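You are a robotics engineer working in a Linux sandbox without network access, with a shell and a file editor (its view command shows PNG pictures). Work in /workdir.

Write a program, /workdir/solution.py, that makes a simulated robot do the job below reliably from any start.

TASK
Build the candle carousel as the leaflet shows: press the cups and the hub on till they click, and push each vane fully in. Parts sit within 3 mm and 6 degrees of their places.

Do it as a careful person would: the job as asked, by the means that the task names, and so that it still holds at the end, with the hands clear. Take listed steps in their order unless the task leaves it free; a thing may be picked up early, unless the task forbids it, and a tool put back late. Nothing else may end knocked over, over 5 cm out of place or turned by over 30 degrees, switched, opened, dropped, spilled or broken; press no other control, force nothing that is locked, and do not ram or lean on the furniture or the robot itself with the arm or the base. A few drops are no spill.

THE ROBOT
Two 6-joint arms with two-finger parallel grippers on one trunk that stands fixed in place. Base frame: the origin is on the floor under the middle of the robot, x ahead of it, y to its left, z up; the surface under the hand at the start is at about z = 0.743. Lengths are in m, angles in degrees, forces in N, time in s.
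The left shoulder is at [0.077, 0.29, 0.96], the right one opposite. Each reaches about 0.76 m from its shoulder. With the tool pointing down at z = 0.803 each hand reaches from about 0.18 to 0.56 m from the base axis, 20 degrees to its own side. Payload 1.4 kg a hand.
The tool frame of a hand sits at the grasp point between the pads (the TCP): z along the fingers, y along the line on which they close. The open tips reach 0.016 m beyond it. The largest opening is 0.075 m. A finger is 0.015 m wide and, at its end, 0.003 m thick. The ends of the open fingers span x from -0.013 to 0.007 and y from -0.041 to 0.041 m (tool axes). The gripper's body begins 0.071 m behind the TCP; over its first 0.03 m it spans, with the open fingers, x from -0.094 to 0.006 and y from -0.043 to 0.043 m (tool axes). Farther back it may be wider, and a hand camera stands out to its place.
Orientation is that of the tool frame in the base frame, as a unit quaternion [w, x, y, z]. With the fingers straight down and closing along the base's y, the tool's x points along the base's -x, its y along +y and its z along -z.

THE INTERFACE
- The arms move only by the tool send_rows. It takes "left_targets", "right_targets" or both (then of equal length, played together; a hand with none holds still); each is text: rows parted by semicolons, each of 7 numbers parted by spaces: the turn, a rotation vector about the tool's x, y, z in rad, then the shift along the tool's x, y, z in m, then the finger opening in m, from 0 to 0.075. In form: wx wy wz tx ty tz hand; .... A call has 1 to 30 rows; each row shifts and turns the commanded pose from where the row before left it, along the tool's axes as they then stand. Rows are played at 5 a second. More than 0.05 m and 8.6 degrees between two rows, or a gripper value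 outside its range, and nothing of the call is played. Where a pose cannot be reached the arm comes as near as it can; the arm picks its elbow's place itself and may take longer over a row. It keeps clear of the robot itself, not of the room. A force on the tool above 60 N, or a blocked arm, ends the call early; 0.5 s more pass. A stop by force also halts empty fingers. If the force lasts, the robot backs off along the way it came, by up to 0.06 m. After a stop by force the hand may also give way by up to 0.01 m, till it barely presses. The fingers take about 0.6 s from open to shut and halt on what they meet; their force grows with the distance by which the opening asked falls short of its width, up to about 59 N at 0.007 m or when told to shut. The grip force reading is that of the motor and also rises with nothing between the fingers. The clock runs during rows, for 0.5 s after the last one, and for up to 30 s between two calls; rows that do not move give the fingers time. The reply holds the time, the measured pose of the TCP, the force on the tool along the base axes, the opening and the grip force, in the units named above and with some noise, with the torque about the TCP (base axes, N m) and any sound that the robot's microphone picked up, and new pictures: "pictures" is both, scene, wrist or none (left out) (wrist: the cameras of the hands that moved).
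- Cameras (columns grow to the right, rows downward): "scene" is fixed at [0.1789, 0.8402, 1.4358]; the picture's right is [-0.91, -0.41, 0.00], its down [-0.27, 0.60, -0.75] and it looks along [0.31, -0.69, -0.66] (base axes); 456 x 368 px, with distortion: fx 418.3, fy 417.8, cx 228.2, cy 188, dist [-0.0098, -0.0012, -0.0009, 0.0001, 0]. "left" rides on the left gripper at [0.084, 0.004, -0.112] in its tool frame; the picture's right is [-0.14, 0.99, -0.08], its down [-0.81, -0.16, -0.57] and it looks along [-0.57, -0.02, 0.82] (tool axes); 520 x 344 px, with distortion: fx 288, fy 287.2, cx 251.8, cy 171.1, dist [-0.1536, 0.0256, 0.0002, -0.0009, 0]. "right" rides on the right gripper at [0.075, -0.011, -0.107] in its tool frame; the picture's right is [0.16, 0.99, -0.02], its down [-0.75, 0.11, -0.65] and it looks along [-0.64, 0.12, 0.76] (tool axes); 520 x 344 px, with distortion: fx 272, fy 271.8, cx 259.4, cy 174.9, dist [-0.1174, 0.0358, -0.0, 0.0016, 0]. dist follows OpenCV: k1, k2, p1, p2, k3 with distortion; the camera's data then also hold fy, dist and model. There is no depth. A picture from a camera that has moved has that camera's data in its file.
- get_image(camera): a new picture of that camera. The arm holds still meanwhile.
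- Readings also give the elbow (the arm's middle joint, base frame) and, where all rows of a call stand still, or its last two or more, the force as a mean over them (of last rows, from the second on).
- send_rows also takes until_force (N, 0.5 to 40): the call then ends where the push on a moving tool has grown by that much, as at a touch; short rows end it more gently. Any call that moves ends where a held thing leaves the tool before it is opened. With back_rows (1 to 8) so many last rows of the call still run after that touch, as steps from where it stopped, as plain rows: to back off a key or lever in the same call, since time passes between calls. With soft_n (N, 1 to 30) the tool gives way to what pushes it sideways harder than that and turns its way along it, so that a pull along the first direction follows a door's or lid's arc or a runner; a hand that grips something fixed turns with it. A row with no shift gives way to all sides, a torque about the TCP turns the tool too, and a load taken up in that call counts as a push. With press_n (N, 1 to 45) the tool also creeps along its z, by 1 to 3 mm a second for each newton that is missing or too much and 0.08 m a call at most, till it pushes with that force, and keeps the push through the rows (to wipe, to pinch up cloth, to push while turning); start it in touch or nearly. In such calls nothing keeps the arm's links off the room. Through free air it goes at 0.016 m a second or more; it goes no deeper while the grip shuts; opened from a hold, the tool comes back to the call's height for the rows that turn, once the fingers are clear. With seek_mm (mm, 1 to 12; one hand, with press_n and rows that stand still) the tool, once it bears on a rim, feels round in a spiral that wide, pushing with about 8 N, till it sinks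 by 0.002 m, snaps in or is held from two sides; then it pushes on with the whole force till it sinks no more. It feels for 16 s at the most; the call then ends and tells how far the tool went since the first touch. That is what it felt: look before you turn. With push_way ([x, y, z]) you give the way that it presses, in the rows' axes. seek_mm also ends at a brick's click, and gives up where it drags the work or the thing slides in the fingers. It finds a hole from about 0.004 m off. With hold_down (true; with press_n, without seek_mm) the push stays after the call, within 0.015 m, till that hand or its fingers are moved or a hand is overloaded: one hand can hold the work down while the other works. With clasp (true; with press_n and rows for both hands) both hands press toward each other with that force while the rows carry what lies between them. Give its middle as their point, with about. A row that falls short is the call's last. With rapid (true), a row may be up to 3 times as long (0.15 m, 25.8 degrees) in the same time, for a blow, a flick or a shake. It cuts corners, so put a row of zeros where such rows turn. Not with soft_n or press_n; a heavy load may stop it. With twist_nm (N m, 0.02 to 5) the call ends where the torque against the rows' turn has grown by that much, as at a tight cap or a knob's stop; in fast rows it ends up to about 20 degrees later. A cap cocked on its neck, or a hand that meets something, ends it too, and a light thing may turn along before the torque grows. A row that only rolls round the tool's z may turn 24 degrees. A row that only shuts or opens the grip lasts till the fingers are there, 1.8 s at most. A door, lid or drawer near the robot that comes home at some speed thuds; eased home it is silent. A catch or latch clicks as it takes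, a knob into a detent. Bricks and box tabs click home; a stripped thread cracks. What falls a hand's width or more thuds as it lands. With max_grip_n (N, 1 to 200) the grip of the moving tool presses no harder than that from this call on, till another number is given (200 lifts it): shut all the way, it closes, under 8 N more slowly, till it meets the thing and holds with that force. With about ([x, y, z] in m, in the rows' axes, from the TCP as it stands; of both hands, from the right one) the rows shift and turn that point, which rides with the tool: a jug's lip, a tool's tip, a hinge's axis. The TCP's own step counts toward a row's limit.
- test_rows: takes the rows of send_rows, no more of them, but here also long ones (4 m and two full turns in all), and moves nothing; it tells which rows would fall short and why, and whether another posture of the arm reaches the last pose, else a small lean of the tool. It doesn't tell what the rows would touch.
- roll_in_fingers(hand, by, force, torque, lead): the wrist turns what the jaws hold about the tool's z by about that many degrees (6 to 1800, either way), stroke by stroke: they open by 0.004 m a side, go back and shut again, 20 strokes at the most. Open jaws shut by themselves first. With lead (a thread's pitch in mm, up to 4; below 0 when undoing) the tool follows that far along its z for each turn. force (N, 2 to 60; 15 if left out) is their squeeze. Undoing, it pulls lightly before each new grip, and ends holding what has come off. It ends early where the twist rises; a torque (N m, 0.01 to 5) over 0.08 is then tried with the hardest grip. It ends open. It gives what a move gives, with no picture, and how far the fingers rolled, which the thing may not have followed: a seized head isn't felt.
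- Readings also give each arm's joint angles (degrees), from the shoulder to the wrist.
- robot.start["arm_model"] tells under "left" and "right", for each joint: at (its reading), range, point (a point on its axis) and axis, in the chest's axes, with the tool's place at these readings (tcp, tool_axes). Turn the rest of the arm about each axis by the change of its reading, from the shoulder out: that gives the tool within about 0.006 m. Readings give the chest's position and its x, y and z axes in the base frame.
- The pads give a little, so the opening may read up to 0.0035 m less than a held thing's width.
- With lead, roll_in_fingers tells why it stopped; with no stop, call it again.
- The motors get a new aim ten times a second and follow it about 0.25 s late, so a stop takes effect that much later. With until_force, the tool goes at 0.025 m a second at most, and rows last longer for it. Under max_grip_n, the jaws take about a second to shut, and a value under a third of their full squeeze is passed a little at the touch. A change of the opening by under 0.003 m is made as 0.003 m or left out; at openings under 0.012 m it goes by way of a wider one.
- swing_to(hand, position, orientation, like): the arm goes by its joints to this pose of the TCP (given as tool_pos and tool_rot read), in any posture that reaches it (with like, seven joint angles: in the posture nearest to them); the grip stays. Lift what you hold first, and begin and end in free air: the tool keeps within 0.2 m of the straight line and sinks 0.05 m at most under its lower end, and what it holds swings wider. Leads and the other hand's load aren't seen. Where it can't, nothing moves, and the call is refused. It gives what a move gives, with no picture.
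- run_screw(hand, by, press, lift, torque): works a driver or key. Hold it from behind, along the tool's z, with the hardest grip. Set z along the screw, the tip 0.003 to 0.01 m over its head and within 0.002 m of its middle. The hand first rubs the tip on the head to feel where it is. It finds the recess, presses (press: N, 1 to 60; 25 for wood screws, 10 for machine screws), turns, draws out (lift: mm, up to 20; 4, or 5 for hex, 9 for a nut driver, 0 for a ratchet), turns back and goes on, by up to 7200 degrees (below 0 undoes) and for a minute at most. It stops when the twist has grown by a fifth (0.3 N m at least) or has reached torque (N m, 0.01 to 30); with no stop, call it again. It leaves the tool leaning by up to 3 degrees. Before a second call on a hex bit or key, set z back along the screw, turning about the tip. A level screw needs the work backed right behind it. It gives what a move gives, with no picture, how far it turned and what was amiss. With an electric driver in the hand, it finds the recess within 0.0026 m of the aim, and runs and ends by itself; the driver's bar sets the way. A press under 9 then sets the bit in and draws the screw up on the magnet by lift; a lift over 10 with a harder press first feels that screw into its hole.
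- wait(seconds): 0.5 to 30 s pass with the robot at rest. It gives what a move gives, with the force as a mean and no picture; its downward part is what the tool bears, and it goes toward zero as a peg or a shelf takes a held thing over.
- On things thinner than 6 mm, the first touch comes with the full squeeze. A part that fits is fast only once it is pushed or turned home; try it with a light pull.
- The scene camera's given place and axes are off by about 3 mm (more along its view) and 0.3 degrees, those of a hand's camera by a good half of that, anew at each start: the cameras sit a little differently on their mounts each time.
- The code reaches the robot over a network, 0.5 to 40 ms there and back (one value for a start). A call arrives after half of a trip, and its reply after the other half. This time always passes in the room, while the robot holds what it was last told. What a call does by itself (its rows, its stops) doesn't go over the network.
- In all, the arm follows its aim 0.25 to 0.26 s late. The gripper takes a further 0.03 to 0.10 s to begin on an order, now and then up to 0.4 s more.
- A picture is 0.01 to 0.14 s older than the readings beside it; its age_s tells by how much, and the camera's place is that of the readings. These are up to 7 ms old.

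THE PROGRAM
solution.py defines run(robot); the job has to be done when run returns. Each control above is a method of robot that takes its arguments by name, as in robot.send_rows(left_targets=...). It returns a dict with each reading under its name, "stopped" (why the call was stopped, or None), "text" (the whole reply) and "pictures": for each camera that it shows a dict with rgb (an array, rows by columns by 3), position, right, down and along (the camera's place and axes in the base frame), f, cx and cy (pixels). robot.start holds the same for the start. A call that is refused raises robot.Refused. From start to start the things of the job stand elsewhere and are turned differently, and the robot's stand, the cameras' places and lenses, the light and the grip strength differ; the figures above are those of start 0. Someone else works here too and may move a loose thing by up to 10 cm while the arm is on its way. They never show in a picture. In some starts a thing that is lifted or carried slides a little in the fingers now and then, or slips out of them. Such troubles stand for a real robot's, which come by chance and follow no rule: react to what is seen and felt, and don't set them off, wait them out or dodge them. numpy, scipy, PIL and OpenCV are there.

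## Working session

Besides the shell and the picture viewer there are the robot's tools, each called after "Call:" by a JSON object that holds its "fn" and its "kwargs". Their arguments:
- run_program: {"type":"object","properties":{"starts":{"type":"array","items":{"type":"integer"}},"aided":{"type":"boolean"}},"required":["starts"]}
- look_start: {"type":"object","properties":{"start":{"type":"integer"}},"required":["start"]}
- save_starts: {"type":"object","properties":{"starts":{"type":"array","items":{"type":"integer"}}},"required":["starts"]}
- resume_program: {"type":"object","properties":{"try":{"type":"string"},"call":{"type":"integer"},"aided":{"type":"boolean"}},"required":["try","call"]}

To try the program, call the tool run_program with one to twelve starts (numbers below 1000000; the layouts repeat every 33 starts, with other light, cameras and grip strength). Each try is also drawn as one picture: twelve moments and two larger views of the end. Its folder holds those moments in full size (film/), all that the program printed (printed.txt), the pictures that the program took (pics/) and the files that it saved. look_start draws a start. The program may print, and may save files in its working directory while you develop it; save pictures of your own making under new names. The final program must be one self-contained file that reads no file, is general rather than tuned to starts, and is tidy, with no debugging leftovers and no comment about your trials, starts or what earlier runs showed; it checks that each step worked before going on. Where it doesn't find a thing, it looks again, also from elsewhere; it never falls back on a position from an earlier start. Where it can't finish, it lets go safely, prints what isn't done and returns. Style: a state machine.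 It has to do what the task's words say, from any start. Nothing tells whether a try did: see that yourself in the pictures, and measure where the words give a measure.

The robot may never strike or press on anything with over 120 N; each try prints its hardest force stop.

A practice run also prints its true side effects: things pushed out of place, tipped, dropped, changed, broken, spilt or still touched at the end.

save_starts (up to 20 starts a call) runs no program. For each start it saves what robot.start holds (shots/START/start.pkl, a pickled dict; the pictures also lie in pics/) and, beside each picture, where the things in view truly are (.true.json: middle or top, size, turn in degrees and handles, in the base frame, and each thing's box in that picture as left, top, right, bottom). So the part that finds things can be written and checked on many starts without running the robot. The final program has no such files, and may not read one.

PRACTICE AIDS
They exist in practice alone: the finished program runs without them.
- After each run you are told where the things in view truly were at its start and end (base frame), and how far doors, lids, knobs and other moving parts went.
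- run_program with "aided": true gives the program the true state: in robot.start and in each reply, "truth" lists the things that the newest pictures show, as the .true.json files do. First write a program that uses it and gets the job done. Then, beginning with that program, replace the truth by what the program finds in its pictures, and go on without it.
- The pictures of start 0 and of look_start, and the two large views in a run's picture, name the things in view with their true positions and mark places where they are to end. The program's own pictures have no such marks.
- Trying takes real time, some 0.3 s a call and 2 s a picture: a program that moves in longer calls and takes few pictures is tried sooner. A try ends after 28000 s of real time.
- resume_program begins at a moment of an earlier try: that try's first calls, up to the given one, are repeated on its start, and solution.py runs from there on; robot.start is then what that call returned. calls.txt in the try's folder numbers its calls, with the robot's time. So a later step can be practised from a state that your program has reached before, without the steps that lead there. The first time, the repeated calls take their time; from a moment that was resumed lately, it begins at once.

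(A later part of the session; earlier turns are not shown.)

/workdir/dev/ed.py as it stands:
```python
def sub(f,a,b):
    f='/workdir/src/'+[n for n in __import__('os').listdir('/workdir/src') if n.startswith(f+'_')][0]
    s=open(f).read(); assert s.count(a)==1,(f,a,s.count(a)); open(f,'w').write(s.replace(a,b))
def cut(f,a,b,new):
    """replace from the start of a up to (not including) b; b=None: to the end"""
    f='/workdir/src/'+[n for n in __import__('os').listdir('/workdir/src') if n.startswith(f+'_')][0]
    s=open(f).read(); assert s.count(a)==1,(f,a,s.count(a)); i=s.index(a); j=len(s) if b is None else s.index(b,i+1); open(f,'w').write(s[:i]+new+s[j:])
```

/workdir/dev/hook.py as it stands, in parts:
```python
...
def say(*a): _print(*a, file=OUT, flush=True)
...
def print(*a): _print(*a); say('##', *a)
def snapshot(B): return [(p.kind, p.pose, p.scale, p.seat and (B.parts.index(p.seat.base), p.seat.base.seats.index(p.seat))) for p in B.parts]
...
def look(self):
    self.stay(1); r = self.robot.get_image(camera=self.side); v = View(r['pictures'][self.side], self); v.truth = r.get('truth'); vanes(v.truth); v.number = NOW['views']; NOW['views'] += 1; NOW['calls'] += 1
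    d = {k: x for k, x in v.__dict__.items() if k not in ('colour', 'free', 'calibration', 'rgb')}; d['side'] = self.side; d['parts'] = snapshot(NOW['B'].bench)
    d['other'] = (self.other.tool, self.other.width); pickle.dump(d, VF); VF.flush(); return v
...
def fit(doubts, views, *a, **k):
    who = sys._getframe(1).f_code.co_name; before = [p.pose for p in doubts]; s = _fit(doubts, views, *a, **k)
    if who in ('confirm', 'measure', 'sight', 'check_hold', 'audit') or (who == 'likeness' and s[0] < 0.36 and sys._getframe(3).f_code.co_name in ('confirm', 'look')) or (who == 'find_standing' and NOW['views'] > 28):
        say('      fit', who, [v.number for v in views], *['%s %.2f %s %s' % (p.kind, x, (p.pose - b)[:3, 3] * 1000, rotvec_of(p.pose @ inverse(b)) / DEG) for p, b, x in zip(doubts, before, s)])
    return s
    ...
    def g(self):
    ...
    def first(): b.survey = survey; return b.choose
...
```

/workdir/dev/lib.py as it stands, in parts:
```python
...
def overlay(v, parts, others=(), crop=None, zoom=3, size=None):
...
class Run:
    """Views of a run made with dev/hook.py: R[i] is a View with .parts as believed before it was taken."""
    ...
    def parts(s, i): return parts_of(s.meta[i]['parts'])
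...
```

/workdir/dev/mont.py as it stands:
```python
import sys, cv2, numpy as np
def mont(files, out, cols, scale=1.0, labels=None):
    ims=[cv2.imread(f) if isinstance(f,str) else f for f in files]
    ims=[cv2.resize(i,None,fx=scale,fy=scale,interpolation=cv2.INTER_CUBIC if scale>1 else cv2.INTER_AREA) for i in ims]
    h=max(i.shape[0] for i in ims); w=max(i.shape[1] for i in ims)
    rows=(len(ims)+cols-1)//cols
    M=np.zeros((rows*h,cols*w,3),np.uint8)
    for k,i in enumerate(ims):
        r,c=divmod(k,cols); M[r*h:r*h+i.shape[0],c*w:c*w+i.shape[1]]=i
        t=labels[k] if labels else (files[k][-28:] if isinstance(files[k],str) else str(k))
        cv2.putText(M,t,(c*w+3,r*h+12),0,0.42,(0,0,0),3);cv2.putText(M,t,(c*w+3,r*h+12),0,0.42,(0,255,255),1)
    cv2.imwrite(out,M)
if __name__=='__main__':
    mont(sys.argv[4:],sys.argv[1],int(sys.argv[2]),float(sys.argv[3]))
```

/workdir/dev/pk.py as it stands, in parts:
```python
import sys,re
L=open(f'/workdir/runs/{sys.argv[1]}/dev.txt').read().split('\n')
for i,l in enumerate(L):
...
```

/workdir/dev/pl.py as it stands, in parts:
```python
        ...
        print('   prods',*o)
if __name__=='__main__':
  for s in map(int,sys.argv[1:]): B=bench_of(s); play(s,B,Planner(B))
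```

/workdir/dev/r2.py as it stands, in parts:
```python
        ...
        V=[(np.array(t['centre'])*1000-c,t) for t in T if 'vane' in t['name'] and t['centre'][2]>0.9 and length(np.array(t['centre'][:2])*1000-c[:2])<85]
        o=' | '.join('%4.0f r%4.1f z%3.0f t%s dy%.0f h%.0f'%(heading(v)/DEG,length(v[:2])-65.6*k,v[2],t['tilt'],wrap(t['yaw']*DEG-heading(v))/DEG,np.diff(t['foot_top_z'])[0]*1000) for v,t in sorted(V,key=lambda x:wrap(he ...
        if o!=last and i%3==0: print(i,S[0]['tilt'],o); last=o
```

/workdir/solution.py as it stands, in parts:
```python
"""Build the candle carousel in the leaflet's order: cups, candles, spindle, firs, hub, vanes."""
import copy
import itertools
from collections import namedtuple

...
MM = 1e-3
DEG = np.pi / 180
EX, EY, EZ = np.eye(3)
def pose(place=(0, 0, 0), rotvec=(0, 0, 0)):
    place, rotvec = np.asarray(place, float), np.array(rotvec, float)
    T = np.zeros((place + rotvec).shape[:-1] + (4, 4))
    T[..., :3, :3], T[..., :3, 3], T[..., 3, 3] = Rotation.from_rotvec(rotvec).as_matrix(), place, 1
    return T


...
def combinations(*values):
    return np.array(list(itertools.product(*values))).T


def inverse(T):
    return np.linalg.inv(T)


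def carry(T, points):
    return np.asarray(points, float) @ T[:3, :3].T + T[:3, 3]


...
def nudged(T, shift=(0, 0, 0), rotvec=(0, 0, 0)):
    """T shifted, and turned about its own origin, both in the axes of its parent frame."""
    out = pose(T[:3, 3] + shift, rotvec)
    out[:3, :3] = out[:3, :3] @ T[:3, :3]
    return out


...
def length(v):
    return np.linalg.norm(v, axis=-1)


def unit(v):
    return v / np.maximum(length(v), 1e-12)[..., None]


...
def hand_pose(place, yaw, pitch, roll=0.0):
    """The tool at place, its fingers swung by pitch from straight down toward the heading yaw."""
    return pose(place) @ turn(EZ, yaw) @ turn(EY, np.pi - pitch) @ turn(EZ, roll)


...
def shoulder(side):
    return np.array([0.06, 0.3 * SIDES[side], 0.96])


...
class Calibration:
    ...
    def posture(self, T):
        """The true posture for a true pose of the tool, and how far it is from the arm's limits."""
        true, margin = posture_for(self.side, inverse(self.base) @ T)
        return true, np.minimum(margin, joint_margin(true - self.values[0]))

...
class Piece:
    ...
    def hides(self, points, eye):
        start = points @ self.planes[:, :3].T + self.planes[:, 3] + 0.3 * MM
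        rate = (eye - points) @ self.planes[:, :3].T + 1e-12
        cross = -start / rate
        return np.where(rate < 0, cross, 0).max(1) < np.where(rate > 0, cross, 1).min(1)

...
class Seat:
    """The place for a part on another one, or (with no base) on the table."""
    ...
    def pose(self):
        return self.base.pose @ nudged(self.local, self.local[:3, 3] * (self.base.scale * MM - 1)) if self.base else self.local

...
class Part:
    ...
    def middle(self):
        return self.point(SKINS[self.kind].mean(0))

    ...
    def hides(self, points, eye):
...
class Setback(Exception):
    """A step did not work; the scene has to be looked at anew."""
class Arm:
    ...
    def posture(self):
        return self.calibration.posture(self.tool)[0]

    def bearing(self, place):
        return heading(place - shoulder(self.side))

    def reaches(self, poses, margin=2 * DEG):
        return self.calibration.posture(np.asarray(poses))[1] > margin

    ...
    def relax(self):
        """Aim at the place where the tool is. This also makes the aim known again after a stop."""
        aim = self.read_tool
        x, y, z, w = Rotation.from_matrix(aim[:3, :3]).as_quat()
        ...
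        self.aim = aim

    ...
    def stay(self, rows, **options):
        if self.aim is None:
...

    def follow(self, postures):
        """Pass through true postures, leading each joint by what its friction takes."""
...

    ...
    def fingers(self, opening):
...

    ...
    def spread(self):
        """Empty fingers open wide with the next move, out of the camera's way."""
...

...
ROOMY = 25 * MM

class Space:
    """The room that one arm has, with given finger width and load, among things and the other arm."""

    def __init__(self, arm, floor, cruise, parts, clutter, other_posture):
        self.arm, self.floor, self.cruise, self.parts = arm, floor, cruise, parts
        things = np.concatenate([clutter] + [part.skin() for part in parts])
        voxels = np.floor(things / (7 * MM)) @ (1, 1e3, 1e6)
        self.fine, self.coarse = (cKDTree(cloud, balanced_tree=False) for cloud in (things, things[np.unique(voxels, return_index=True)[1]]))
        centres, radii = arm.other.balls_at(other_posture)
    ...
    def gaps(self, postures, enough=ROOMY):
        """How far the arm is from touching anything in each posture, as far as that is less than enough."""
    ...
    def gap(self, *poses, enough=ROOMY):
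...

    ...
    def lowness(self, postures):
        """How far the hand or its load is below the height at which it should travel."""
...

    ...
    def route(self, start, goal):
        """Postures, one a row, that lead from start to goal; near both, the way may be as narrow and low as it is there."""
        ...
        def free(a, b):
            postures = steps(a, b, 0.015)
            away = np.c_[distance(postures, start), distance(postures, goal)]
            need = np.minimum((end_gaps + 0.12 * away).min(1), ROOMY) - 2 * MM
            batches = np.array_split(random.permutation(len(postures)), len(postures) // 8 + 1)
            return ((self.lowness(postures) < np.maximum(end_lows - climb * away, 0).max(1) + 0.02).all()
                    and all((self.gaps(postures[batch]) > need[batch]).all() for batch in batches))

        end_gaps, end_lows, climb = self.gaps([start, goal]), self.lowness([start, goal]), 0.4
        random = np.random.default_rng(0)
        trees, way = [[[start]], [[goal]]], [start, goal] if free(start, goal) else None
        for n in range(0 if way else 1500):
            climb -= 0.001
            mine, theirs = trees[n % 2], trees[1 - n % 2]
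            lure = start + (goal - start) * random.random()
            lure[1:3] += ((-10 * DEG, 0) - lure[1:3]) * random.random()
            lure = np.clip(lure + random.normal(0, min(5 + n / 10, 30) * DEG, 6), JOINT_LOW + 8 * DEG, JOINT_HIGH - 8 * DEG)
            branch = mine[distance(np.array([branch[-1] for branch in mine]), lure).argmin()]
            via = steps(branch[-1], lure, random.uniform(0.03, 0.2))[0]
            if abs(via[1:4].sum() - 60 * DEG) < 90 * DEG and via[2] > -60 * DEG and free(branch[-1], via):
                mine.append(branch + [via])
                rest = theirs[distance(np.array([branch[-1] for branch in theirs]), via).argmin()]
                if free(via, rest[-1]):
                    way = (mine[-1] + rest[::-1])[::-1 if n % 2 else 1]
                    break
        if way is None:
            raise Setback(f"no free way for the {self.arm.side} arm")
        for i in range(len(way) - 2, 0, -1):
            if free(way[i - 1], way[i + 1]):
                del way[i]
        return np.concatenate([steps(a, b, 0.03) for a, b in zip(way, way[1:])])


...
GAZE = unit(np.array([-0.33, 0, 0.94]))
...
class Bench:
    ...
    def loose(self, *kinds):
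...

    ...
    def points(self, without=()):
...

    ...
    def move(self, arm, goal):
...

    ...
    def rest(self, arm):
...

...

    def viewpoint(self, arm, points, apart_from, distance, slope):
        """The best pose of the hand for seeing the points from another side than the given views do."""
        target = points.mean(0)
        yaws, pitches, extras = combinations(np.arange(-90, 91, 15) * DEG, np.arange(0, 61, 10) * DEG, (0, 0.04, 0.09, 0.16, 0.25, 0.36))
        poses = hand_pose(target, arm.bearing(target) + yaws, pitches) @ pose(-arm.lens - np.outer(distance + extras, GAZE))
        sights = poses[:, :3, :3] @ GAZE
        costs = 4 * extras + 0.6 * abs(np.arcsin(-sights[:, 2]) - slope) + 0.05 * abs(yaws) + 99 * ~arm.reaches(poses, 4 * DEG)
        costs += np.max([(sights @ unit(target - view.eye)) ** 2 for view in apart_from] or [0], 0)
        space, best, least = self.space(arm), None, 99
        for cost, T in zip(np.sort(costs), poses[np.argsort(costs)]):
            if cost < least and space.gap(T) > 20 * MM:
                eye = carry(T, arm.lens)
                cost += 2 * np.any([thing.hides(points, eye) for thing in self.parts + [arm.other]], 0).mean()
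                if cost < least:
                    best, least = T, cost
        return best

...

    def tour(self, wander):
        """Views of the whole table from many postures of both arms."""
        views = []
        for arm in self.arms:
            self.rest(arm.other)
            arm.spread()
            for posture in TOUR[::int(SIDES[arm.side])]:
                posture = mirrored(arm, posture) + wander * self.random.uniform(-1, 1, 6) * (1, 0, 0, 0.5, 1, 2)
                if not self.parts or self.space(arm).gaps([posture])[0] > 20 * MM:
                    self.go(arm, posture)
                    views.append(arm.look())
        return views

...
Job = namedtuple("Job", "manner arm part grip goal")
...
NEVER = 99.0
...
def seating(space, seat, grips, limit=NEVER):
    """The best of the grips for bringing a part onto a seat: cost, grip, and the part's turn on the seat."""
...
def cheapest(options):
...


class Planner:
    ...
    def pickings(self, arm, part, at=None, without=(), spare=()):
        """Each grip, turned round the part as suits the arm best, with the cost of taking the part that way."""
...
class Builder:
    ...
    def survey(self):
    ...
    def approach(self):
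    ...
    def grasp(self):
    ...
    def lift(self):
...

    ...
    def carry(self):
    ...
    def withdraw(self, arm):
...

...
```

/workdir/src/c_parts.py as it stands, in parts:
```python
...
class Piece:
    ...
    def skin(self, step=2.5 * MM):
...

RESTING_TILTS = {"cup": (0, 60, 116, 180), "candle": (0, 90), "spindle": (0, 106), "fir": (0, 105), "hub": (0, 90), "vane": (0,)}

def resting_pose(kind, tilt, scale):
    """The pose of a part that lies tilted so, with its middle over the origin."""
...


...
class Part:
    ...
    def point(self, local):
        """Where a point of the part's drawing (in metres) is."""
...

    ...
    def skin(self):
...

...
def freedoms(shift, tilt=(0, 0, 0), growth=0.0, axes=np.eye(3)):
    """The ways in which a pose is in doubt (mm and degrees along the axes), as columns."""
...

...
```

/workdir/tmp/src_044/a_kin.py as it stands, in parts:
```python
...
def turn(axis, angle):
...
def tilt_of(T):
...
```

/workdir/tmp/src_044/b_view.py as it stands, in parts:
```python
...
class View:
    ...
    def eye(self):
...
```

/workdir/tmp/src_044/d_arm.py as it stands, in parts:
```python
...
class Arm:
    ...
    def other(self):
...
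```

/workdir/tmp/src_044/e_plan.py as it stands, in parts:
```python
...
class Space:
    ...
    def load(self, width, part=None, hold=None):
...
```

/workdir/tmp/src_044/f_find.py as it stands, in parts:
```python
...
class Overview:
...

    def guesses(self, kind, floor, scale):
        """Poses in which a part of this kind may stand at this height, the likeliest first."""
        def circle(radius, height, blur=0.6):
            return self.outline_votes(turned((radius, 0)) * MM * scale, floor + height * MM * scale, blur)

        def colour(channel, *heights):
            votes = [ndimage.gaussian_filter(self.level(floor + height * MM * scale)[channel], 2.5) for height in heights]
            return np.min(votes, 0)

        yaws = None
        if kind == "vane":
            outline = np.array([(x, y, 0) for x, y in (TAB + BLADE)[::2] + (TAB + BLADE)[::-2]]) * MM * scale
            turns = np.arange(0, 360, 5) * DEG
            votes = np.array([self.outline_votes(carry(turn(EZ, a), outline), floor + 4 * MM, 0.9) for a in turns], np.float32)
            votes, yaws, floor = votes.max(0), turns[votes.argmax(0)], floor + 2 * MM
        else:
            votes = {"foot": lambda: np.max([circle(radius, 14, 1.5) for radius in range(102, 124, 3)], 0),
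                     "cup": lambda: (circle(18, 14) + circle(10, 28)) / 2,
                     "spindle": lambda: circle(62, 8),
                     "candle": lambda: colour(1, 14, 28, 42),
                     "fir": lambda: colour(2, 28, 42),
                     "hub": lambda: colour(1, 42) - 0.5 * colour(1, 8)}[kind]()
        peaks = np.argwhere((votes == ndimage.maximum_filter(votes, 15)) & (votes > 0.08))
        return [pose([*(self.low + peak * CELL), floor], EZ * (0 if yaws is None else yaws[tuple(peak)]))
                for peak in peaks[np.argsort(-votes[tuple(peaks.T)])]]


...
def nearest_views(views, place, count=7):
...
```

View /workdir/tmp/a.png

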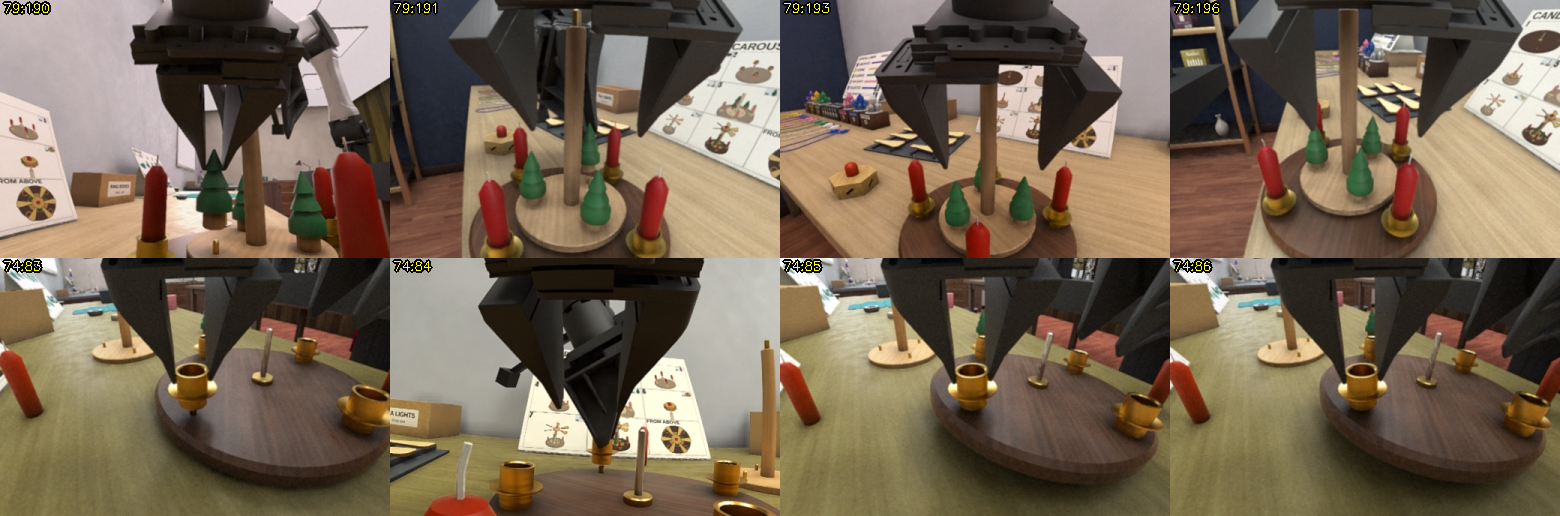

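```bash
cd /workdir/dev && cat > _e.py <<'E'
from ed import *
# routes: grow less choosy with time
sub('e','''            need = np.minimum((end_gaps + 0.12 * away).min(1), ROOMY) - 2 * MM''','''            need = np.minimum((end_gaps + 0.12 * care * away).min(1), ROOMY * care) - 2 * MM''')
sub('e','''np.maximum(end_lows - climb * away, 0)''','''np.maximum(end_lows - (care - 0.6) * away, 0)''')
sub('e','''end_gaps, end_lows, climb = self.gaps([start, goal]), self.lowness([start, goal]), 0.4''','''end_gaps, end_lows, care = self.gaps([start, goal]), self.lowness([start, goal]), 1.0''')
sub('e','''            climb -= 0.001
''','''            care = max(1 - n / 1000, 0.35)
''')
cut('g','    def viewpoint(self','    def tour(self','''    def viewpoints(self, arm, points, apart_from, distance, slope):
        """Poses of the hand for seeing the points from another side than the given views do, the best first."""
        target = points.mean(0)
        yaws, pitches, extras = combinations(np.arange(-90, 91, 15) * DEG, np.arange(0, 61, 10) * DEG, (0, 0.04, 0.09, 0.16, 0.25, 0.36))
        poses = hand_pose(target, arm.bearing(target) + yaws, pitches) @ pose(-arm.lens - np.outer(distance + extras, GAZE))
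        sights = poses[:, :3, :3] @ GAZE
        costs = 4 * extras + 0.6 * abs(np.arcsin(-sights[:, 2]) - slope) + 0.05 * abs(yaws)
        costs += np.max([(sights @ unit(target - view.eye)) ** 2 for view in apart_from] or [0], 0)
        space, queue = self.space(arm), sorted((costs[number], number, False) for number in np.flatnonzero(arm.reaches(poses, 4 * DEG)))
        while queue:
            cost, number, checked = heapq.heappop(queue)
            if checked:
                yield poses[number]
            elif space.gap(poses[number]) > 20 * MM:
                hidden = [thing.hides(points, carry(poses[number], arm.lens)) for thing in self.parts + [arm.other]]
                heapq.heappush(queue, (cost + 2 * np.any(hidden, 0).mean(), number, True))

    def look_at(self, arm, points, apart_from=(), distance=0.25, slope=50 * DEG):
        """A list with a view of the points, or an empty one if the arm can get none."""
        for at in itertools.islice(self.viewpoints(arm, np.atleast_2d(points), apart_from, distance, slope), 0, 30, 10):
            try:
                self.move(arm, at)
            except NoWay:
                continue
            return [self.look(arm)]
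        return []

''')
sub('a','import copy\n','import copy\nimport heapq\n')
sub('e','''class Space:''','''class NoWay(Setback):
    """An arm found no free way, and has not moved."""


class Space:''')
sub('e','raise Setback(f"no free way','raise NoWay(f"no free way')
E
python _e.py; cat > x3.py <<'E'

def run(robot):
    b = NOW['B'] = Builder(robot); B = b.bench; b.survey(); B.check = lambda: None; rnd = np.random.default_rng(int(B.foot.place[0] * 1e6))
    b.planner.site = B.foot.place[:2]; pickle.dump(dict(parts=snapshot(B), cals={a.side: a.calibration.values for a in B.arms}, site=b.planner.site, **{k: getattr(B, k) for k in ('clutter', 'table', 'scale', 'borders', 'rails')}), open('state_0.pkl', 'wb'))
    P = B.loose('cup') + B.loose('candle')[:3] + B.loose('fir', 'hub') + sorted(B.loose('vane'), key=lambda v: v.place[0])[:2]
    for part in [P[i] for i in rnd.permutation(len(P))] + B.loose('spindle'):
        A = None
        try:
            job = cheapest((g.cost, Job('carry', A, part, g, None)) for A in B.arms for g in b.planner.pickings(A, part))
            if not job: continue
            A = job.arm; b.job, b.arm, b.part, b.seat = job, A, part, None; b.approach(); b.grasp(); b.lift()
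            z = {'cup': .06, 'candle': .08, 'fir': .09, 'hub': .2, 'vane': .2, 'spindle': .11}[part.kind]
            at = B.foot.place + unit((shoulder(A.side) - B.foot.place) * (1, 1, 0)) * rnd.uniform(0.06, 0.1) + z * EZ
            seat = Seat(part.kind, None, nudged(part.pose, at - part.place)); cost, _, spin = seating(B.space(A), seat, [job.grip._replace(tool=inverse(A.hold))])
            if cost < NEVER:
                way = B.space(A).route(A.posture, A.calibration.posture(seat.pose @ spin @ inverse(A.hold))[0]); n = len(way) if rnd.random() < 0.4 else rnd.integers(1, len(way) + 1)
                A.follow(way[:n])
            place = np.array([*part.middle()[:2], B.table]); say('DROP', part.kind, part.middle() * 1000, 'first view', NOW['views']); A.held = None; A.fingers(A.width + 8 * MM); A.stay(10); B.parts.remove(part)
            B.unseen_height = 0.07; views = []
            for arm in sorted(B.arms, key=lambda arm: length(place - shoulder(arm.side))):
                B.rest(arm.other); arm.spread()
                for _ in range(3): views += B.look_at(arm, place, views, 0.3, 60 * DEG)
        except Setback as e:
            say(e)
            if A: A.relax(); A.held = None; A.fingers(0.06); b.withdraw(A)
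        B.unseen_height = 0.0
E
cd ..; cat src/*.py dev/hook.py dev/x3.py > solution.py
```

```text
(no output)
```

Call:
{"fn": "run_program", "kwargs": {"starts": [0,1,3,4], "aided": true}}

```text
start 0: the program ran to its end; ended at 1064 s after 629 calls; force stops 0; side effects: none; picture: runs/047_start0/film.png
truly, at the start (base frame, m): carousel foot middle [0.483, 0.079, 0.778], turned -70.0 degrees; carousel spindle middle [0.631, -0.128, 0.84], turned -159.0 degrees; little fir middle [0.321, 0.012, 0.772], turned 152.0 degrees; little fir middle [0.368, -0.139, 0.772], turned -95.0 degrees; little fir middle [0.44, -0.233, 0.772], turned -125.0 degrees; red candle middle [0.299, 0.369, 0.775], turned 165.0 degrees; red candle middle [0.667, 0.072, 0.775], turned 104.0 degrees; red candle middle [0.298, 0.474, 0.775], turned -37.0 degrees; red candle middle [0.322, -0.092, 0.775], turned 118.0 degrees; fan vane middle [0.433, 0.466, 0.758], turned -91.0 degrees; fan vane middle [0.499, 0.465, 0.758], turned -91.0 degrees; fan vane middle [0.565, 0.464, 0.758], turned -91.0 degrees; fan vane middle [0.43, 0.332, 0.758], turned -91.0 degrees; fan vane middle [0.497, 0.331, 0.758], turned -91.0 degrees; fan vane middle [0.563, 0.33, 0.758], turned -91.0 degrees; candle cup middle [0.3, 0.134, 0.756], turned 66.0 degrees
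truly, at the end (base frame, m): carousel foot middle [0.484, 0.078, 0.778], turned -69.0 degrees; carousel spindle middle [0.562, -0.133, 0.84], turned -159.0 degrees; little fir middle [0.287, -0.025, 0.753], turned 94.0 degrees; little fir middle [0.412, -0.029, 0.772], turned -89.0 degrees; little fir middle [0.453, -0.194, 0.772], turned -120.0 degrees; red candle middle [0.483, 0.1, 0.768], turned -64.0 degrees; red candle middle [0.667, 0.072, 0.775], turned 104.0 degrees; red candle middle [0.346, 0.458, 0.751], turned -118.0 degrees; red candle middle [0.385, -0.06, 0.751], turned -144.0 degrees; fan vane middle [0.433, 0.462, 0.758], turned -91.0 degrees; fan vane middle [0.499, 0.465, 0.758], turned -91.0 degrees; fan vane middle [0.565, 0.464, 0.758], turned -91.0 degrees; fan vane middle [0.429, 0.331, 0.758], turned -91.0 degrees; fan vane middle [0.497, 0.331, 0.758], turned -91.0 degrees; fan vane middle [0.563, 0.33, 0.758], turned -91.0 degrees; candle cup middle [0.411, 0.012, 0.774], turned 49.0 degrees

start 1: the program ran to its end; ended at 999 s after 603 calls; force stops 0; side effects: none; picture: runs/047_start1/film.png
truly, at the start (base frame, m): carousel foot middle [0.564, 0.049, 0.779], turned -103.0 degrees; carousel spindle middle [0.617, -0.272, 0.845], turned 107.0 degrees; little fir middle [0.466, -0.252, 0.773], turned 120.0 degrees; little fir middle [0.379, 0.331, 0.773], turned -119.0 degrees; little fir middle [0.352, -0.117, 0.773], turned -17.0 degrees; red candle middle [0.345, 0.141, 0.776], turned -171.0 degrees; red candle middle [0.314, 0.33, 0.776], turned 81.0 degrees; red candle middle [0.375, -0.174, 0.776], turned -74.0 degrees; red candle middle [0.439, -0.363, 0.776], turned -116.0 degrees; fan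 vane middle [0.49, 0.389, 0.758], turned -87.0 degrees; fan vane middle [0.557, 0.393, 0.758], turned -87.0 degrees; fan vane middle [0.625, 0.396, 0.758], turned -87.0 degrees; fan vane middle [0.496, 0.266, 0.758], turned -87.0 degrees; fan vane middle [0.563, 0.269, 0.758], turned -87.0 degrees; fan vane middle [0.631, 0.272, 0.758], turned -87.0 degrees; candle cup middle [0.37, -0.072, 0.756], turned -109.0 degrees
truly, at the end (base frame, m): carousel foot middle [0.564, 0.049, 0.779], turned -103.0 degrees; carousel spindle middle [0.67, -0.254, 0.845], turned 107.0 degrees; little fir middle [0.551, 0.033, 0.774], turned 28.0 degrees; little fir middle [0.475, 0.092, 0.819], turned -149.0 degrees; little fir middle [0.427, -0.083, 0.753], turned -33.0 degrees; red candle middle [0.345, 0.141, 0.776], turned -171.0 degrees; red candle middle [0.443, 0.14, 0.751], turned 66.0 degrees; red candle middle [0.375, 0.127, 0.751], turned 98.0 degrees; red candle middle [0.499, -0.25, 0.776], turned -98.0 degrees; fan vane middle [0.49, 0.389, 0.758], turned -88.0 degrees; fan vane middle [0.558, 0.393, 0.758], turned -87.0 degrees; fan vane middle [0.625, 0.396, 0.758], turned -87.0 degrees; fan vane middle [0.494, 0.266, 0.758], turned -88.0 degrees; fan vane middle [0.564, 0.269, 0.758], turned -87.0 degrees; fan vane middle [0.631, 0.272, 0.758], turned -87.0 degrees; candle cup middle [0.375, 0.017, 0.758], turned 103.0 degrees

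start 3: the program ran to its end; ended at 1036 s after 622 calls; force stops 0; side effects: fir on the floor; picture: runs/047_start3/film.png
truly, at the start (base frame, m): carousel foot middle [0.467, -0.024, 0.785], turned -101.0 degrees; carousel spindle middle [0.48, -0.278, 0.854], turned -10.0 degrees; little fir middle [0.305, -0.05, 0.779], turned 60.0 degrees; little fir middle [0.424, 0.41, 0.779], turned 21.0 degrees; little fir middle [0.628, -0.111, 0.779], turned 84.0 degrees; red candle middle [0.365, 0.368, 0.782], turned -97.0 degrees; red candle middle [0.284, -0.151, 0.782], turned 40.0 degrees; red candle middle [0.343, -0.364, 0.782], turned -18.0 degrees; red candle middle [0.273, 0.055, 0.782], turned -17.0 degrees; fan vane middle [0.475, 0.307, 0.762], turned -90.0 degrees; fan vane middle [0.54, 0.306, 0.762], turned -90.0 degrees; fan vane middle [0.606, 0.306, 0.762], turned -90.0 degrees; fan vane middle [0.474, 0.173, 0.762], turned -90.0 degrees; fan vane middle [0.539, 0.173, 0.762], turned -90.0 degrees; fan vane middle [0.605, 0.172, 0.762], turned -90.0 degrees; candle cup middle [0.338, -0.427, 0.761], turned 179.0 degrees
truly, at the end (base frame, m): carousel foot middle [0.467, -0.024, 0.785], turned -101.0 degrees; carousel spindle middle [0.326, -0.045, 0.869], turned -13.0 degrees; little fir middle [0.314, 0.032, 0.758], turned 13.0 degrees; little fir middle [0.511, 0.102, 0.759], turned -39.0 degrees; little fir middle [0.184, -0.339, 0.018], turned 126.0 degrees; red candle middle [0.414, 0.022, 0.801], turned 71.0 degrees; red candle middle [0.343, -0.364, 0.782], turned -18.0 degrees; red candle middle [0.433, -0.031, 0.774], turned -33.0 degrees; candle cup middle [0.476, -0.124, 0.782], turned -138.0 degrees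; candle cup middle [0.588, -0.139, 0.763], turned -54.0 degrees; candle cup middle [0.51, -0.115, 0.782], turned -36.0 degrees; candle cup middle [0.3, 0.095, 0.763], turned -66.0 degrees; fan hub middle [0.329, 0.16, 0.773], turned 72.0 degrees; ribbed rest middle [0.54, 0.24, 0.753], turned -90.0 degrees; leaflet middle [0.769, 0.059, 0.871], turned -91.0 degrees; soap middle [0.427, -0.649, 0.769], turned 31.0 degrees

start 4: the program ran to its end; ended at 1030 s after 616 calls; force stops 0; side effects: candle cup on the floor; red candle on the floor; picture: runs/047_start4/film.png
truly, at the start (base frame, m): carousel foot middle [0.503, 0.125, 0.786], turned -83.0 degrees; carousel spindle middle [0.608, -0.098, 0.855], turned -84.0 degrees; little fir middle [0.368, -0.047, 0.779], turned -145.0 degrees; little fir middle [0.385, 0.45, 0.779], turned -159.0 degrees; little fir middle [0.478, -0.076, 0.779], turned -165.0 degrees; red candle middle [0.688, 0.159, 0.783], turned 13.0 degrees; red candle middle [0.35, 0.209, 0.783], turned -13.0 degrees; red candle middle [0.403, 0.616, 0.783], turned -75.0 degrees; red candle middle [0.329, 0.019, 0.783], turned 53.0 degrees; fan vane middle [0.48, 0.465, 0.762], turned -86.0 degrees; fan vane middle [0.548, 0.469, 0.762], turned -86.0 degrees; fan vane middle [0.615, 0.474, 0.762], turned -86.0 degrees; fan vane middle [0.49, 0.327, 0.762], turned -86.0 degrees; fan vane middle [0.558, 0.332, 0.762], turned -86.0 degrees; fan vane middle [0.625, 0.337, 0.762], turned -86.0 degrees; candle cup middle [0.346, 0.095, 0.761], turned 8.0 degrees
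truly, at the end (base frame, m): carousel foot middle [0.503, 0.124, 0.786], turned -83.0 degrees; carousel spindle middle [0.558, -0.116, 0.855], turned -84.0 degrees; little fir middle [0.423, 0.088, 0.778], turned 149.0 degrees; little fir middle [0.438, 0.255, 0.758], turned -65.0 degrees; little fir middle [0.585, 0.011, 0.758], turned 154.0 degrees; red candle middle [0.679, 0.158, 0.783], turned 12.0 degrees; red candle middle [0.316, 0.363, 0.016], turned -79.0 degrees; red candle middle [0.533, 0.328, 0.774], turned -89.0 degrees; red candle middle [0.433, 0.153, 0.802], turned 83.0 degrees; fan vane middle [0.48, 0.48, 0.762], turned -87.0 degrees; fan vane middle [0.547, 0.469, 0.762], turned -86.0 degrees; fan vane middle [0.615, 0.474, 0.762], turned -86.0 degrees; fan vane middle [0.491, 0.328, 0.762], turned -85.0 degrees; fan vane middle [0.557, 0.332, 0.762], turned -86.0 degrees; fan vane middle [0.624, 0.337, 0.762], turned -86.0 degrees; candle cup middle [0.319, 0.127, 0.023], turned 70.0 degrees
```

```bash
cd /workdir/dev && cat > drops.py <<'E'
from lib import *
import re
def things(v):
    T=v['truth'] if isinstance(v,dict) else v.truth; return (T.get('things') if isinstance(T,dict) else T) or []
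def kind_of(t): return t['name'].split()[-1]
def drops(run):
    R=Run(run); L=open(R.dir+'/dev.txt').read(); out=[]
    for m in re.finditer(r'DROP (\w+) \[(.*?)\] first view (\d+)',L):
        kind,at,i=m[1],np.array(m[2].split(),float)*MM,int(m[3])
        old=[t for k in range(i) for t in things(R.meta[k]) if kind_of(t)==kind]
        new={tuple(t['centre']):t for k in range(i,min(i+6,len(R))) for t in things(R.meta[k]) if kind_of(t)==kind and not any(length(np.subtract(t['centre'],o['centre']))<2*MM for o in old)}
        out.append((R,kind,at,i,list(new.values())))
    return out
if __name__=='__main__':
  D=[(d,r) for r in sys.argv[1:] for d in drops(r)]
  for (R,kind,at,i,new),r in sorted(D,key=lambda d:d[0][1]):
    print(r[4:],i,kind,'from h %.0f'%((at[2]-R.S['table'])*1000),*['| moved %.0f tilt %d low %.0f'%(length(t['centre'][:2]-at[:2])*1000,t['tilt'],(t['foot_top_z'][0]-R.S['table'])*1000) for t in new])
E
OMP_NUM_THREADS=1 python drops.py 047_start{0,1,3,4}
```

```text
start0 76 candle from h 170 | moved 43 tilt 90 low -4
start0 85 candle from h 138 | moved 43 tilt 90 low -2
start0 139 candle from h 109 | moved 71 tilt 90 low 12
start1 67 candle from h 119 | moved 45 tilt 90 low -6
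start1 85 candle from h 220 | moved 7 tilt 0 low -2
start1 94 candle from h 136 | moved 114 tilt 90 low -5
start3 85 candle from h 168 | moved 50 tilt 90 low 2
start3 103 candle from h 112 | moved 1 tilt 0 low 17
start3 112 candle from h 114 | moved 48 tilt 90 low 14
start4 112 candle from h 126 | moved 1 tilt 0 low -5
start4 121 candle from h 112 | moved 1 tilt 0 low 15
start4 130 candle from h 170 | moved 43 tilt 90 low 10
start0 67 cup from h 72
start0 103 cup from h 71
start0 121 cup from h 72 | moved 44 tilt 172 low -3
start0 130 cup from h 73 | moved 0 tilt 10 low 13
start1 40 cup from h 72
start1 103 cup from h 102 | moved 80 tilt 112 low -11
start1 130 cup from h 161 | moved 220 tilt 111 low -14
start1 139 cup from h 73
start3 40 cup from h 74
start3 121 cup from h 150
start3 130 cup from h 219 | moved 9 tilt 13 low 15
start3 139 cup from h 241 | moved 112 tilt 59 low -9
start4 40 cup from h 161 | moved 531 tilt 61 low -19
start4 49 cup from h 73
start4 58 cup from h 74 | moved 97 tilt 61 low -759
start4 85 cup from h 108
start0 31 fir from h 115 | moved 1 tilt 0 low -2
start0 40 fir from h 111 | moved 1 tilt 0 low -2
start0 94 fir from h 121 | moved 169 tilt 105 low -18
start1 49 fir from h 113 | moved 110 tilt 105 low -16
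start1 58 fir from h 114 | moved 5 tilt 0 low 44
start1 76 fir from h 112 | moved 2 tilt 0 low 44
start3 49 fir from h 115 | moved 96 tilt 0 low -2 | moved 81 tilt 105 low -17
start3 76 fir from h 119 | moved 112 tilt 112 low -18
start3 94 fir from h 115 | moved 1 tilt 0 low 17
start4 31 fir from h 161 | moved 64 tilt 105 low -22
start4 67 fir from h 116 | moved 0 tilt 0 low 15
start4 139 fir from h 139 | moved 97 tilt 105 low -19
start0 49 hub from h 211
start1 31 hub from h 213
start3 31 hub from h 105
start4 76 hub from h 170
start0 148 spindle from h 97 | moved 33 tilt 0 low -2
start3 148 spindle from h 146 | moved 70 tilt 21 low -4 | moved 88 tilt 23 low -5 | moved 73 tilt 18 low -6
start4 148 spindle from h 110 | moved 33 tilt 0 low -5
start0 58 vane from h 101 | moved 3 tilt 0 low 12
start0 112 vane from h 101
start1 112 vane from h 99 | moved 6 tilt 0 low 12
start1 121 vane from h 101
start3 58 vane from h 102
start3 67 vane from h 100 | moved 8 tilt 0 low 12
start4 94 vane from h 102 | moved 22 tilt 0 low 9
start4 103 vane from h 98
```

```bash
cd /workdir/dev && OMP_NUM_THREADS=1 python - <<'E'
from drops import *
ims=[];lab=[]
for r in (0,1,3,4):
    for R,kind,at,i,new in drops('047_start%d'%r):
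        if kind=='hub' or (kind=='cup' and i>=130) or (kind=='cup' and r==4 and i==85):
            ims.append(R[i].rgb[::-1,::-1,::-1].copy()[100:,60:460]); lab.append('%d:%d %s'%(r,i,kind))
mont(ims,'/workdir/tmp/a.png',4,1,lab)
E
```

```text
(no output)
```

View /workdir/tmp/a.png

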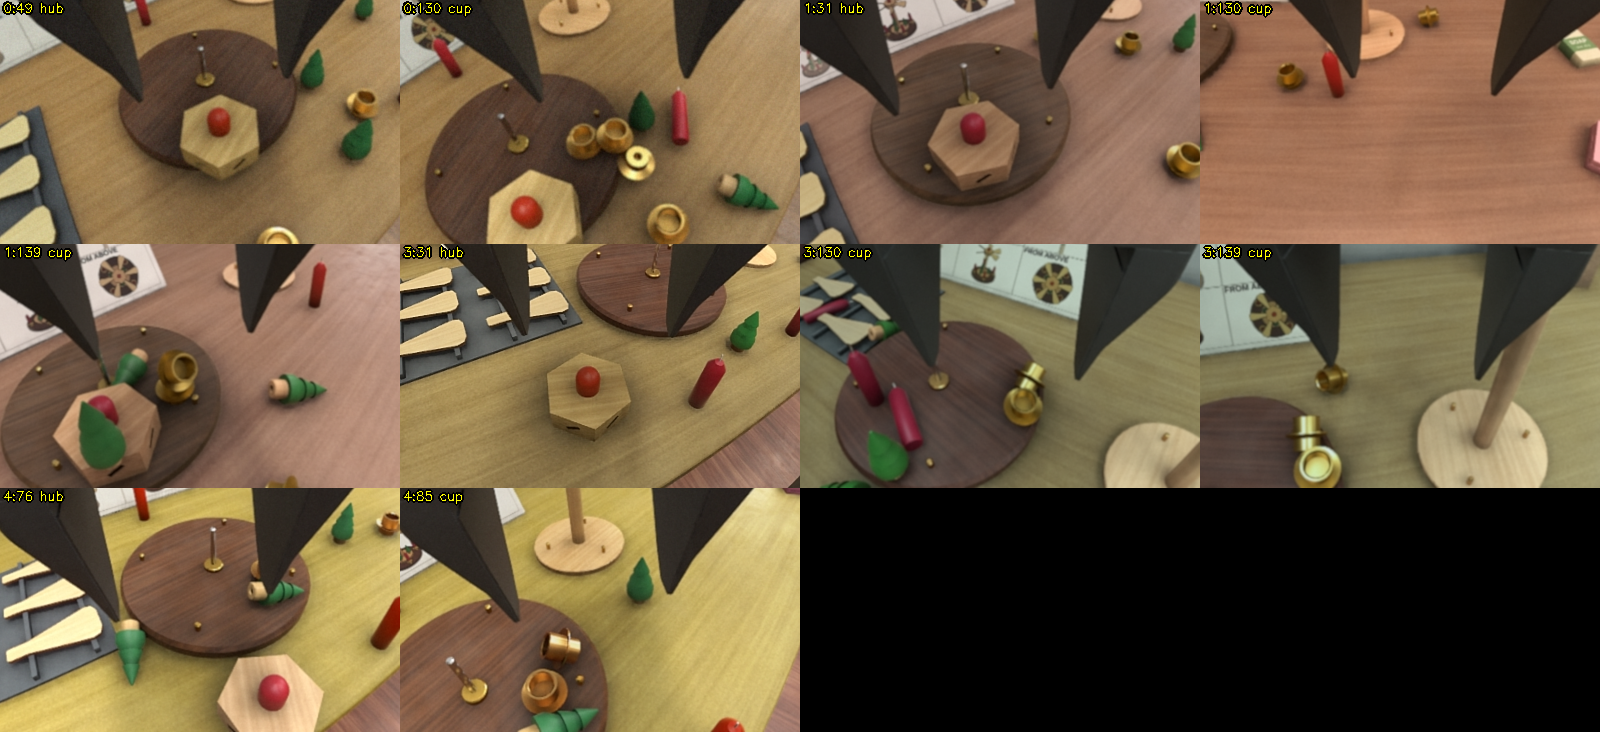

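```bash
cd /workdir/dev && cat > _e.py <<'E'
from ed import *
sub('c','''RESTING_TILTS = {"cup": (0, 60, 116, 180), "candle": (0, 90), "spindle": (0, 106), "fir": (0, 105), "hub": (0, 90), "vane": (0,)}''','''RESTING_TILTS = {"cup": (0, 60, 112, 180), "candle": (0, 90), "spindle": (0,), "fir": (0, 105), "hub": (0, 90), "vane": (0,)}''')
sub('f','''    def guesses(self, kind, floor, scale):
        """Poses in which a part of this kind may stand at this height, the likeliest first."""''','''    def guesses(self, kind, floor, scale, lying=False):
        """Places at which a part of this kind may stand or lie at this height, the likeliest first."""''')
sub('f','''        else:
            votes = {"foot"''','''        elif lying:
            votes = {"cup": lambda: circle(16, 14, 1.2) * 1.5,
                     "candle": lambda: ndimage.gaussian_filter(colour(1, 9), 7) * 2,
                     "fir": lambda: ndimage.gaussian_filter(colour(2, 12), 4),
                     "hub": lambda: colour(1, 36)}[kind]()
        else:
            votes = {"foot"''')
s=open('/workdir/src/f_find.py').read()
s+='''

def find_fallen(kind, overview, floor, scale, known):
    """A list with a part that has come to rest in any of its ways, on the table or on other things, if one shows."""
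    def apart(point):
        return not any(other.hides(point[None], point + MM * EZ)[0] for other in known)

    def score(part, doubt, count):
        views = nearest_views(overview.views, part.middle(), count)
        return fit({part: freedoms([doubt] * 3, [2 * doubt] * 3)}, views, known)[0] * (len(views) > 1 and apart(part.middle()))

    tries = []
    for height, tilt in itertools.product(floor + np.array([0, 16, 32]) * MM, RESTING_TILTS[kind]):
        rest = resting_pose(kind, tilt * DEG, scale) if tilt else np.eye(4)
        places = (at for at in overview.guesses(kind, height, scale, tilt > 0) if apart(Part(kind, at @ rest, scale).middle()))
        yaws = np.arange(0, 360, 30) if tilt % 180 else (0, 20, 40) if kind == "hub" else (0,)
        tries += [Part(kind, at @ turn(EZ, yaw * DEG) @ rest, scale) for at in itertools.islice(places, 4) for yaw in yaws]
    tries.sort(key=lambda part: -score(part, 4, 3))
    scores = [(score(part, 3, 6), score(part, 1, 6))[1] for part in tries[:8]]
    find_fallen.scores = scores, tries[:8]
    return [tries[np.argmax(scores)]] if max(scores, default=0) > 0.45 else []
'''
open('/workdir/src/f_find.py','w').write(s)
E
python _e.py; cat > ff.py <<'E'
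from drops import *
for r in sys.argv[1:]:
    extra=[]; ims=[]; lab=[]
    for R,kind,at,i,new in drops('047_start'+r):
        if kind=='vane' and not new: continue
        V=R[i:i+6]; known=R.parts(i)+extra; t=time.time()
        f=find_fallen(kind,Overview(V,at[:2]-.25,at[:2]+.25),R.S['table'],R.S['scale'],known); sc,tr=find_fallen.scores; extra+=f
        if not sc: print(r,i,kind,'none'); continue
        p=tr[np.argmax(sc)]; other=[s for s,q in zip(sc,tr) if q.pose[:3,2]@p.pose[:3,2]<0.9 or length(q.middle()-p.middle())>.01]
        print(r,i,kind,'%.2f next %.2f tilt %.0f h %.0f %ds'%(max(sc),max(other+[0]),tilt_of(p.pose)/DEG,(p.skin()[:,2].min()-R.S['table'])*1000,time.time()-t),[(t['tilt'],round(length(t['centre']-p.middle())*1000)) for t in new],flush=True)
        v=nearest_views(V,p.middle(),1)
        if v: ims.append(overlay(v[0],[p],known,12,4,(200,160))); lab.append('%s:%d %.2f'%(r,i,max(sc)))
    pickle.dump((ims,lab),open('/workdir/tmp/ff%s.pkl'%r,'wb'))
E
export OMP_NUM_THREADS=1; (timeout 570 python ff.py 0 1 > /tmp/a.txt 2>&1 &  timeout 570 python ff.py 3 4 > /tmp/b.txt 2>&1; wait); cat /tmp/a.txt /tmp/b.txt | sort -k3,3 -s
```

```text
0 76 candle 0.87 next 0.75 tilt 90 h -2 5s [(90, 1)]
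0 85 candle 0.81 next 0.71 tilt 89 h -3 6s [(90, 2)]
0 139 candle 0.73 next 0.68 tilt 89 h 14 7s [(90, 2)]
1 67 candle 0.79 next 0.66 tilt 90 h -3 7s [(90, 3)]
1 85 candle 0.95 next 0.47 tilt 0 h -3 5s [(0, 3)]
1 94 candle 0.77 next 0.67 tilt 90 h -3 10s [(90, 3)]
3 85 candle 0.74 next 0.58 tilt 90 h 4 4s [(90, 2)]
3 103 candle 0.89 next 0.61 tilt 1 h 17 7s [(0, 2)]
3 112 candle 0.43 next 0.40 tilt 90 h 16 6s [(90, 10)]
4 112 candle 0.98 next 0.50 tilt 1 h 0 5s [(0, 3)]
4 121 candle 0.95 next 0.76 tilt 1 h 17 6s [(0, 1)]
4 130 candle 0.91 next 0.77 tilt 90 h 16 7s [(90, 3)]
0 67 cup 0.75 next 0.71 tilt 2 h 16 18s []
0 103 cup 0.58 next 0.48 tilt 108 h -3 20s []
0 121 cup 0.68 next 0.67 tilt 4 h -1 20s [(172, 62)]
0 130 cup 0.62 next 0.59 tilt 9 h 15 25s [(10, 1)]
1 40 cup 0.69 next 0.65 tilt 2 h 16 20s []
1 103 cup 0.58 next 0.51 tilt 115 h -2 19s [(112, 2)]
1 130 cup 0.61 next 0.55 tilt 19 h 10 20s [(111, 175)]
1 139 cup 0.50 next 0.47 tilt 75 h 6 19s []
3 40 cup 0.75 next 0.72 tilt 3 h 18 18s []
3 121 cup 0.57 next 0.45 tilt 106 h -1 19s []
3 130 cup 0.64 next 0.45 tilt 14 h 18 23s [(13, 3)]
3 139 cup 0.69 next 0.62 tilt 56 h -0 27s [(59, 3)]
4 40 cup 0.50 next 0.47 tilt 160 h 4 18s [(61, 575)]
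4 49 cup 0.73 next 0.69 tilt 3 h 17 21s []
4 58 cup 0.44 next 0.44 tilt 126 h 19 16s [(61, 804)]
4 85 cup 0.44 next 0.41 tilt 100 h 24 19s []
0 31 fir 0.69 next 0.44 tilt 0 h -2 6s [(0, 6)]
0 40 fir 0.73 next 0.28 tilt 0 h -1 5s [(0, 6)]
0 94 fir 0.71 next 0.43 tilt 105 h -2 6s [(105, 7)]
1 49 fir 0.72 next 0.39 tilt 105 h -3 7s [(105, 7)]
1 58 fir 0.71 next 0.41 tilt 0 h 45 8s [(0, 6)]
1 76 fir 0.71 next 0.33 tilt 1 h 45 11s [(0, 6)]
3 49 fir 0.69 next 0.30 tilt 105 h -3 3s [(0, 43), (105, 8)]
3 76 fir 0.66 next 0.47 tilt 112 h 1 7s [(112, 8)]
3 94 fir 0.64 next 0.36 tilt 0 h 17 6s [(0, 8)]
4 31 fir 0.69 next 0.36 tilt 106 h -3 5s [(105, 10)]
4 67 fir 0.67 next 0.36 tilt 1 h 17 7s [(0, 5)]
4 139 fir 0.75 next 0.72 tilt 105 h -1 8s [(105, 8)]
0 49 hub 0.92 next 0.38 tilt 0 h 17 11s []
1 31 hub 0.93 next 0.21 tilt 0 h 18 13s []
3 31 hub 0.88 next 0.27 tilt 1 h -1 10s []
4 76 hub 0.94 next 0.32 tilt 1 h -2 13s []
0 148 spindle 0.89 next 0.30 tilt 0 h -1 5s [(0, 59)]
3 148 spindle 0.65 next 0.35 tilt 19 h -1 3s [(21, 66), (23, 72), (18, 66)]
4 148 spindle 0.77 next 0.35 tilt 1 h -2 3s [(0, 63)]
0 58 vane 0.46 next 0.44 tilt 12 h 26 3s [(0, 206)]
1 112 vane 0.83 next 0.34 tilt 0 h 12 4s [(0, 7)]
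3 67 vane 0.83 next 0.83 tilt 1 h 13 3s [(0, 126)]
4 94 vane 0.88 next 0.52 tilt 0 h 11 3s [(0, 9)]
```

```bash
cd /workdir/dev && OMP_NUM_THREADS=1 python - <<'E'
from drops import *
I=[];L=[]
want=[':'.join(l.split()[:2]) for l in open('/tmp/a.txt').readlines()+open('/tmp/b.txt').readlines() if 'cup' in l]+['3:112','0:58','3:85','1:94']
for r in '0134':
    a,b=pickle.load(open('/workdir/tmp/ff%s.pkl'%r,'rb'))
    for x,y in zip(a,b):
        if y.split()[0] in want: I.append(x); L.append(y)
mont(I,'/workdir/tmp/a.png',7,1,L)
E
```

```text
(no output)
```

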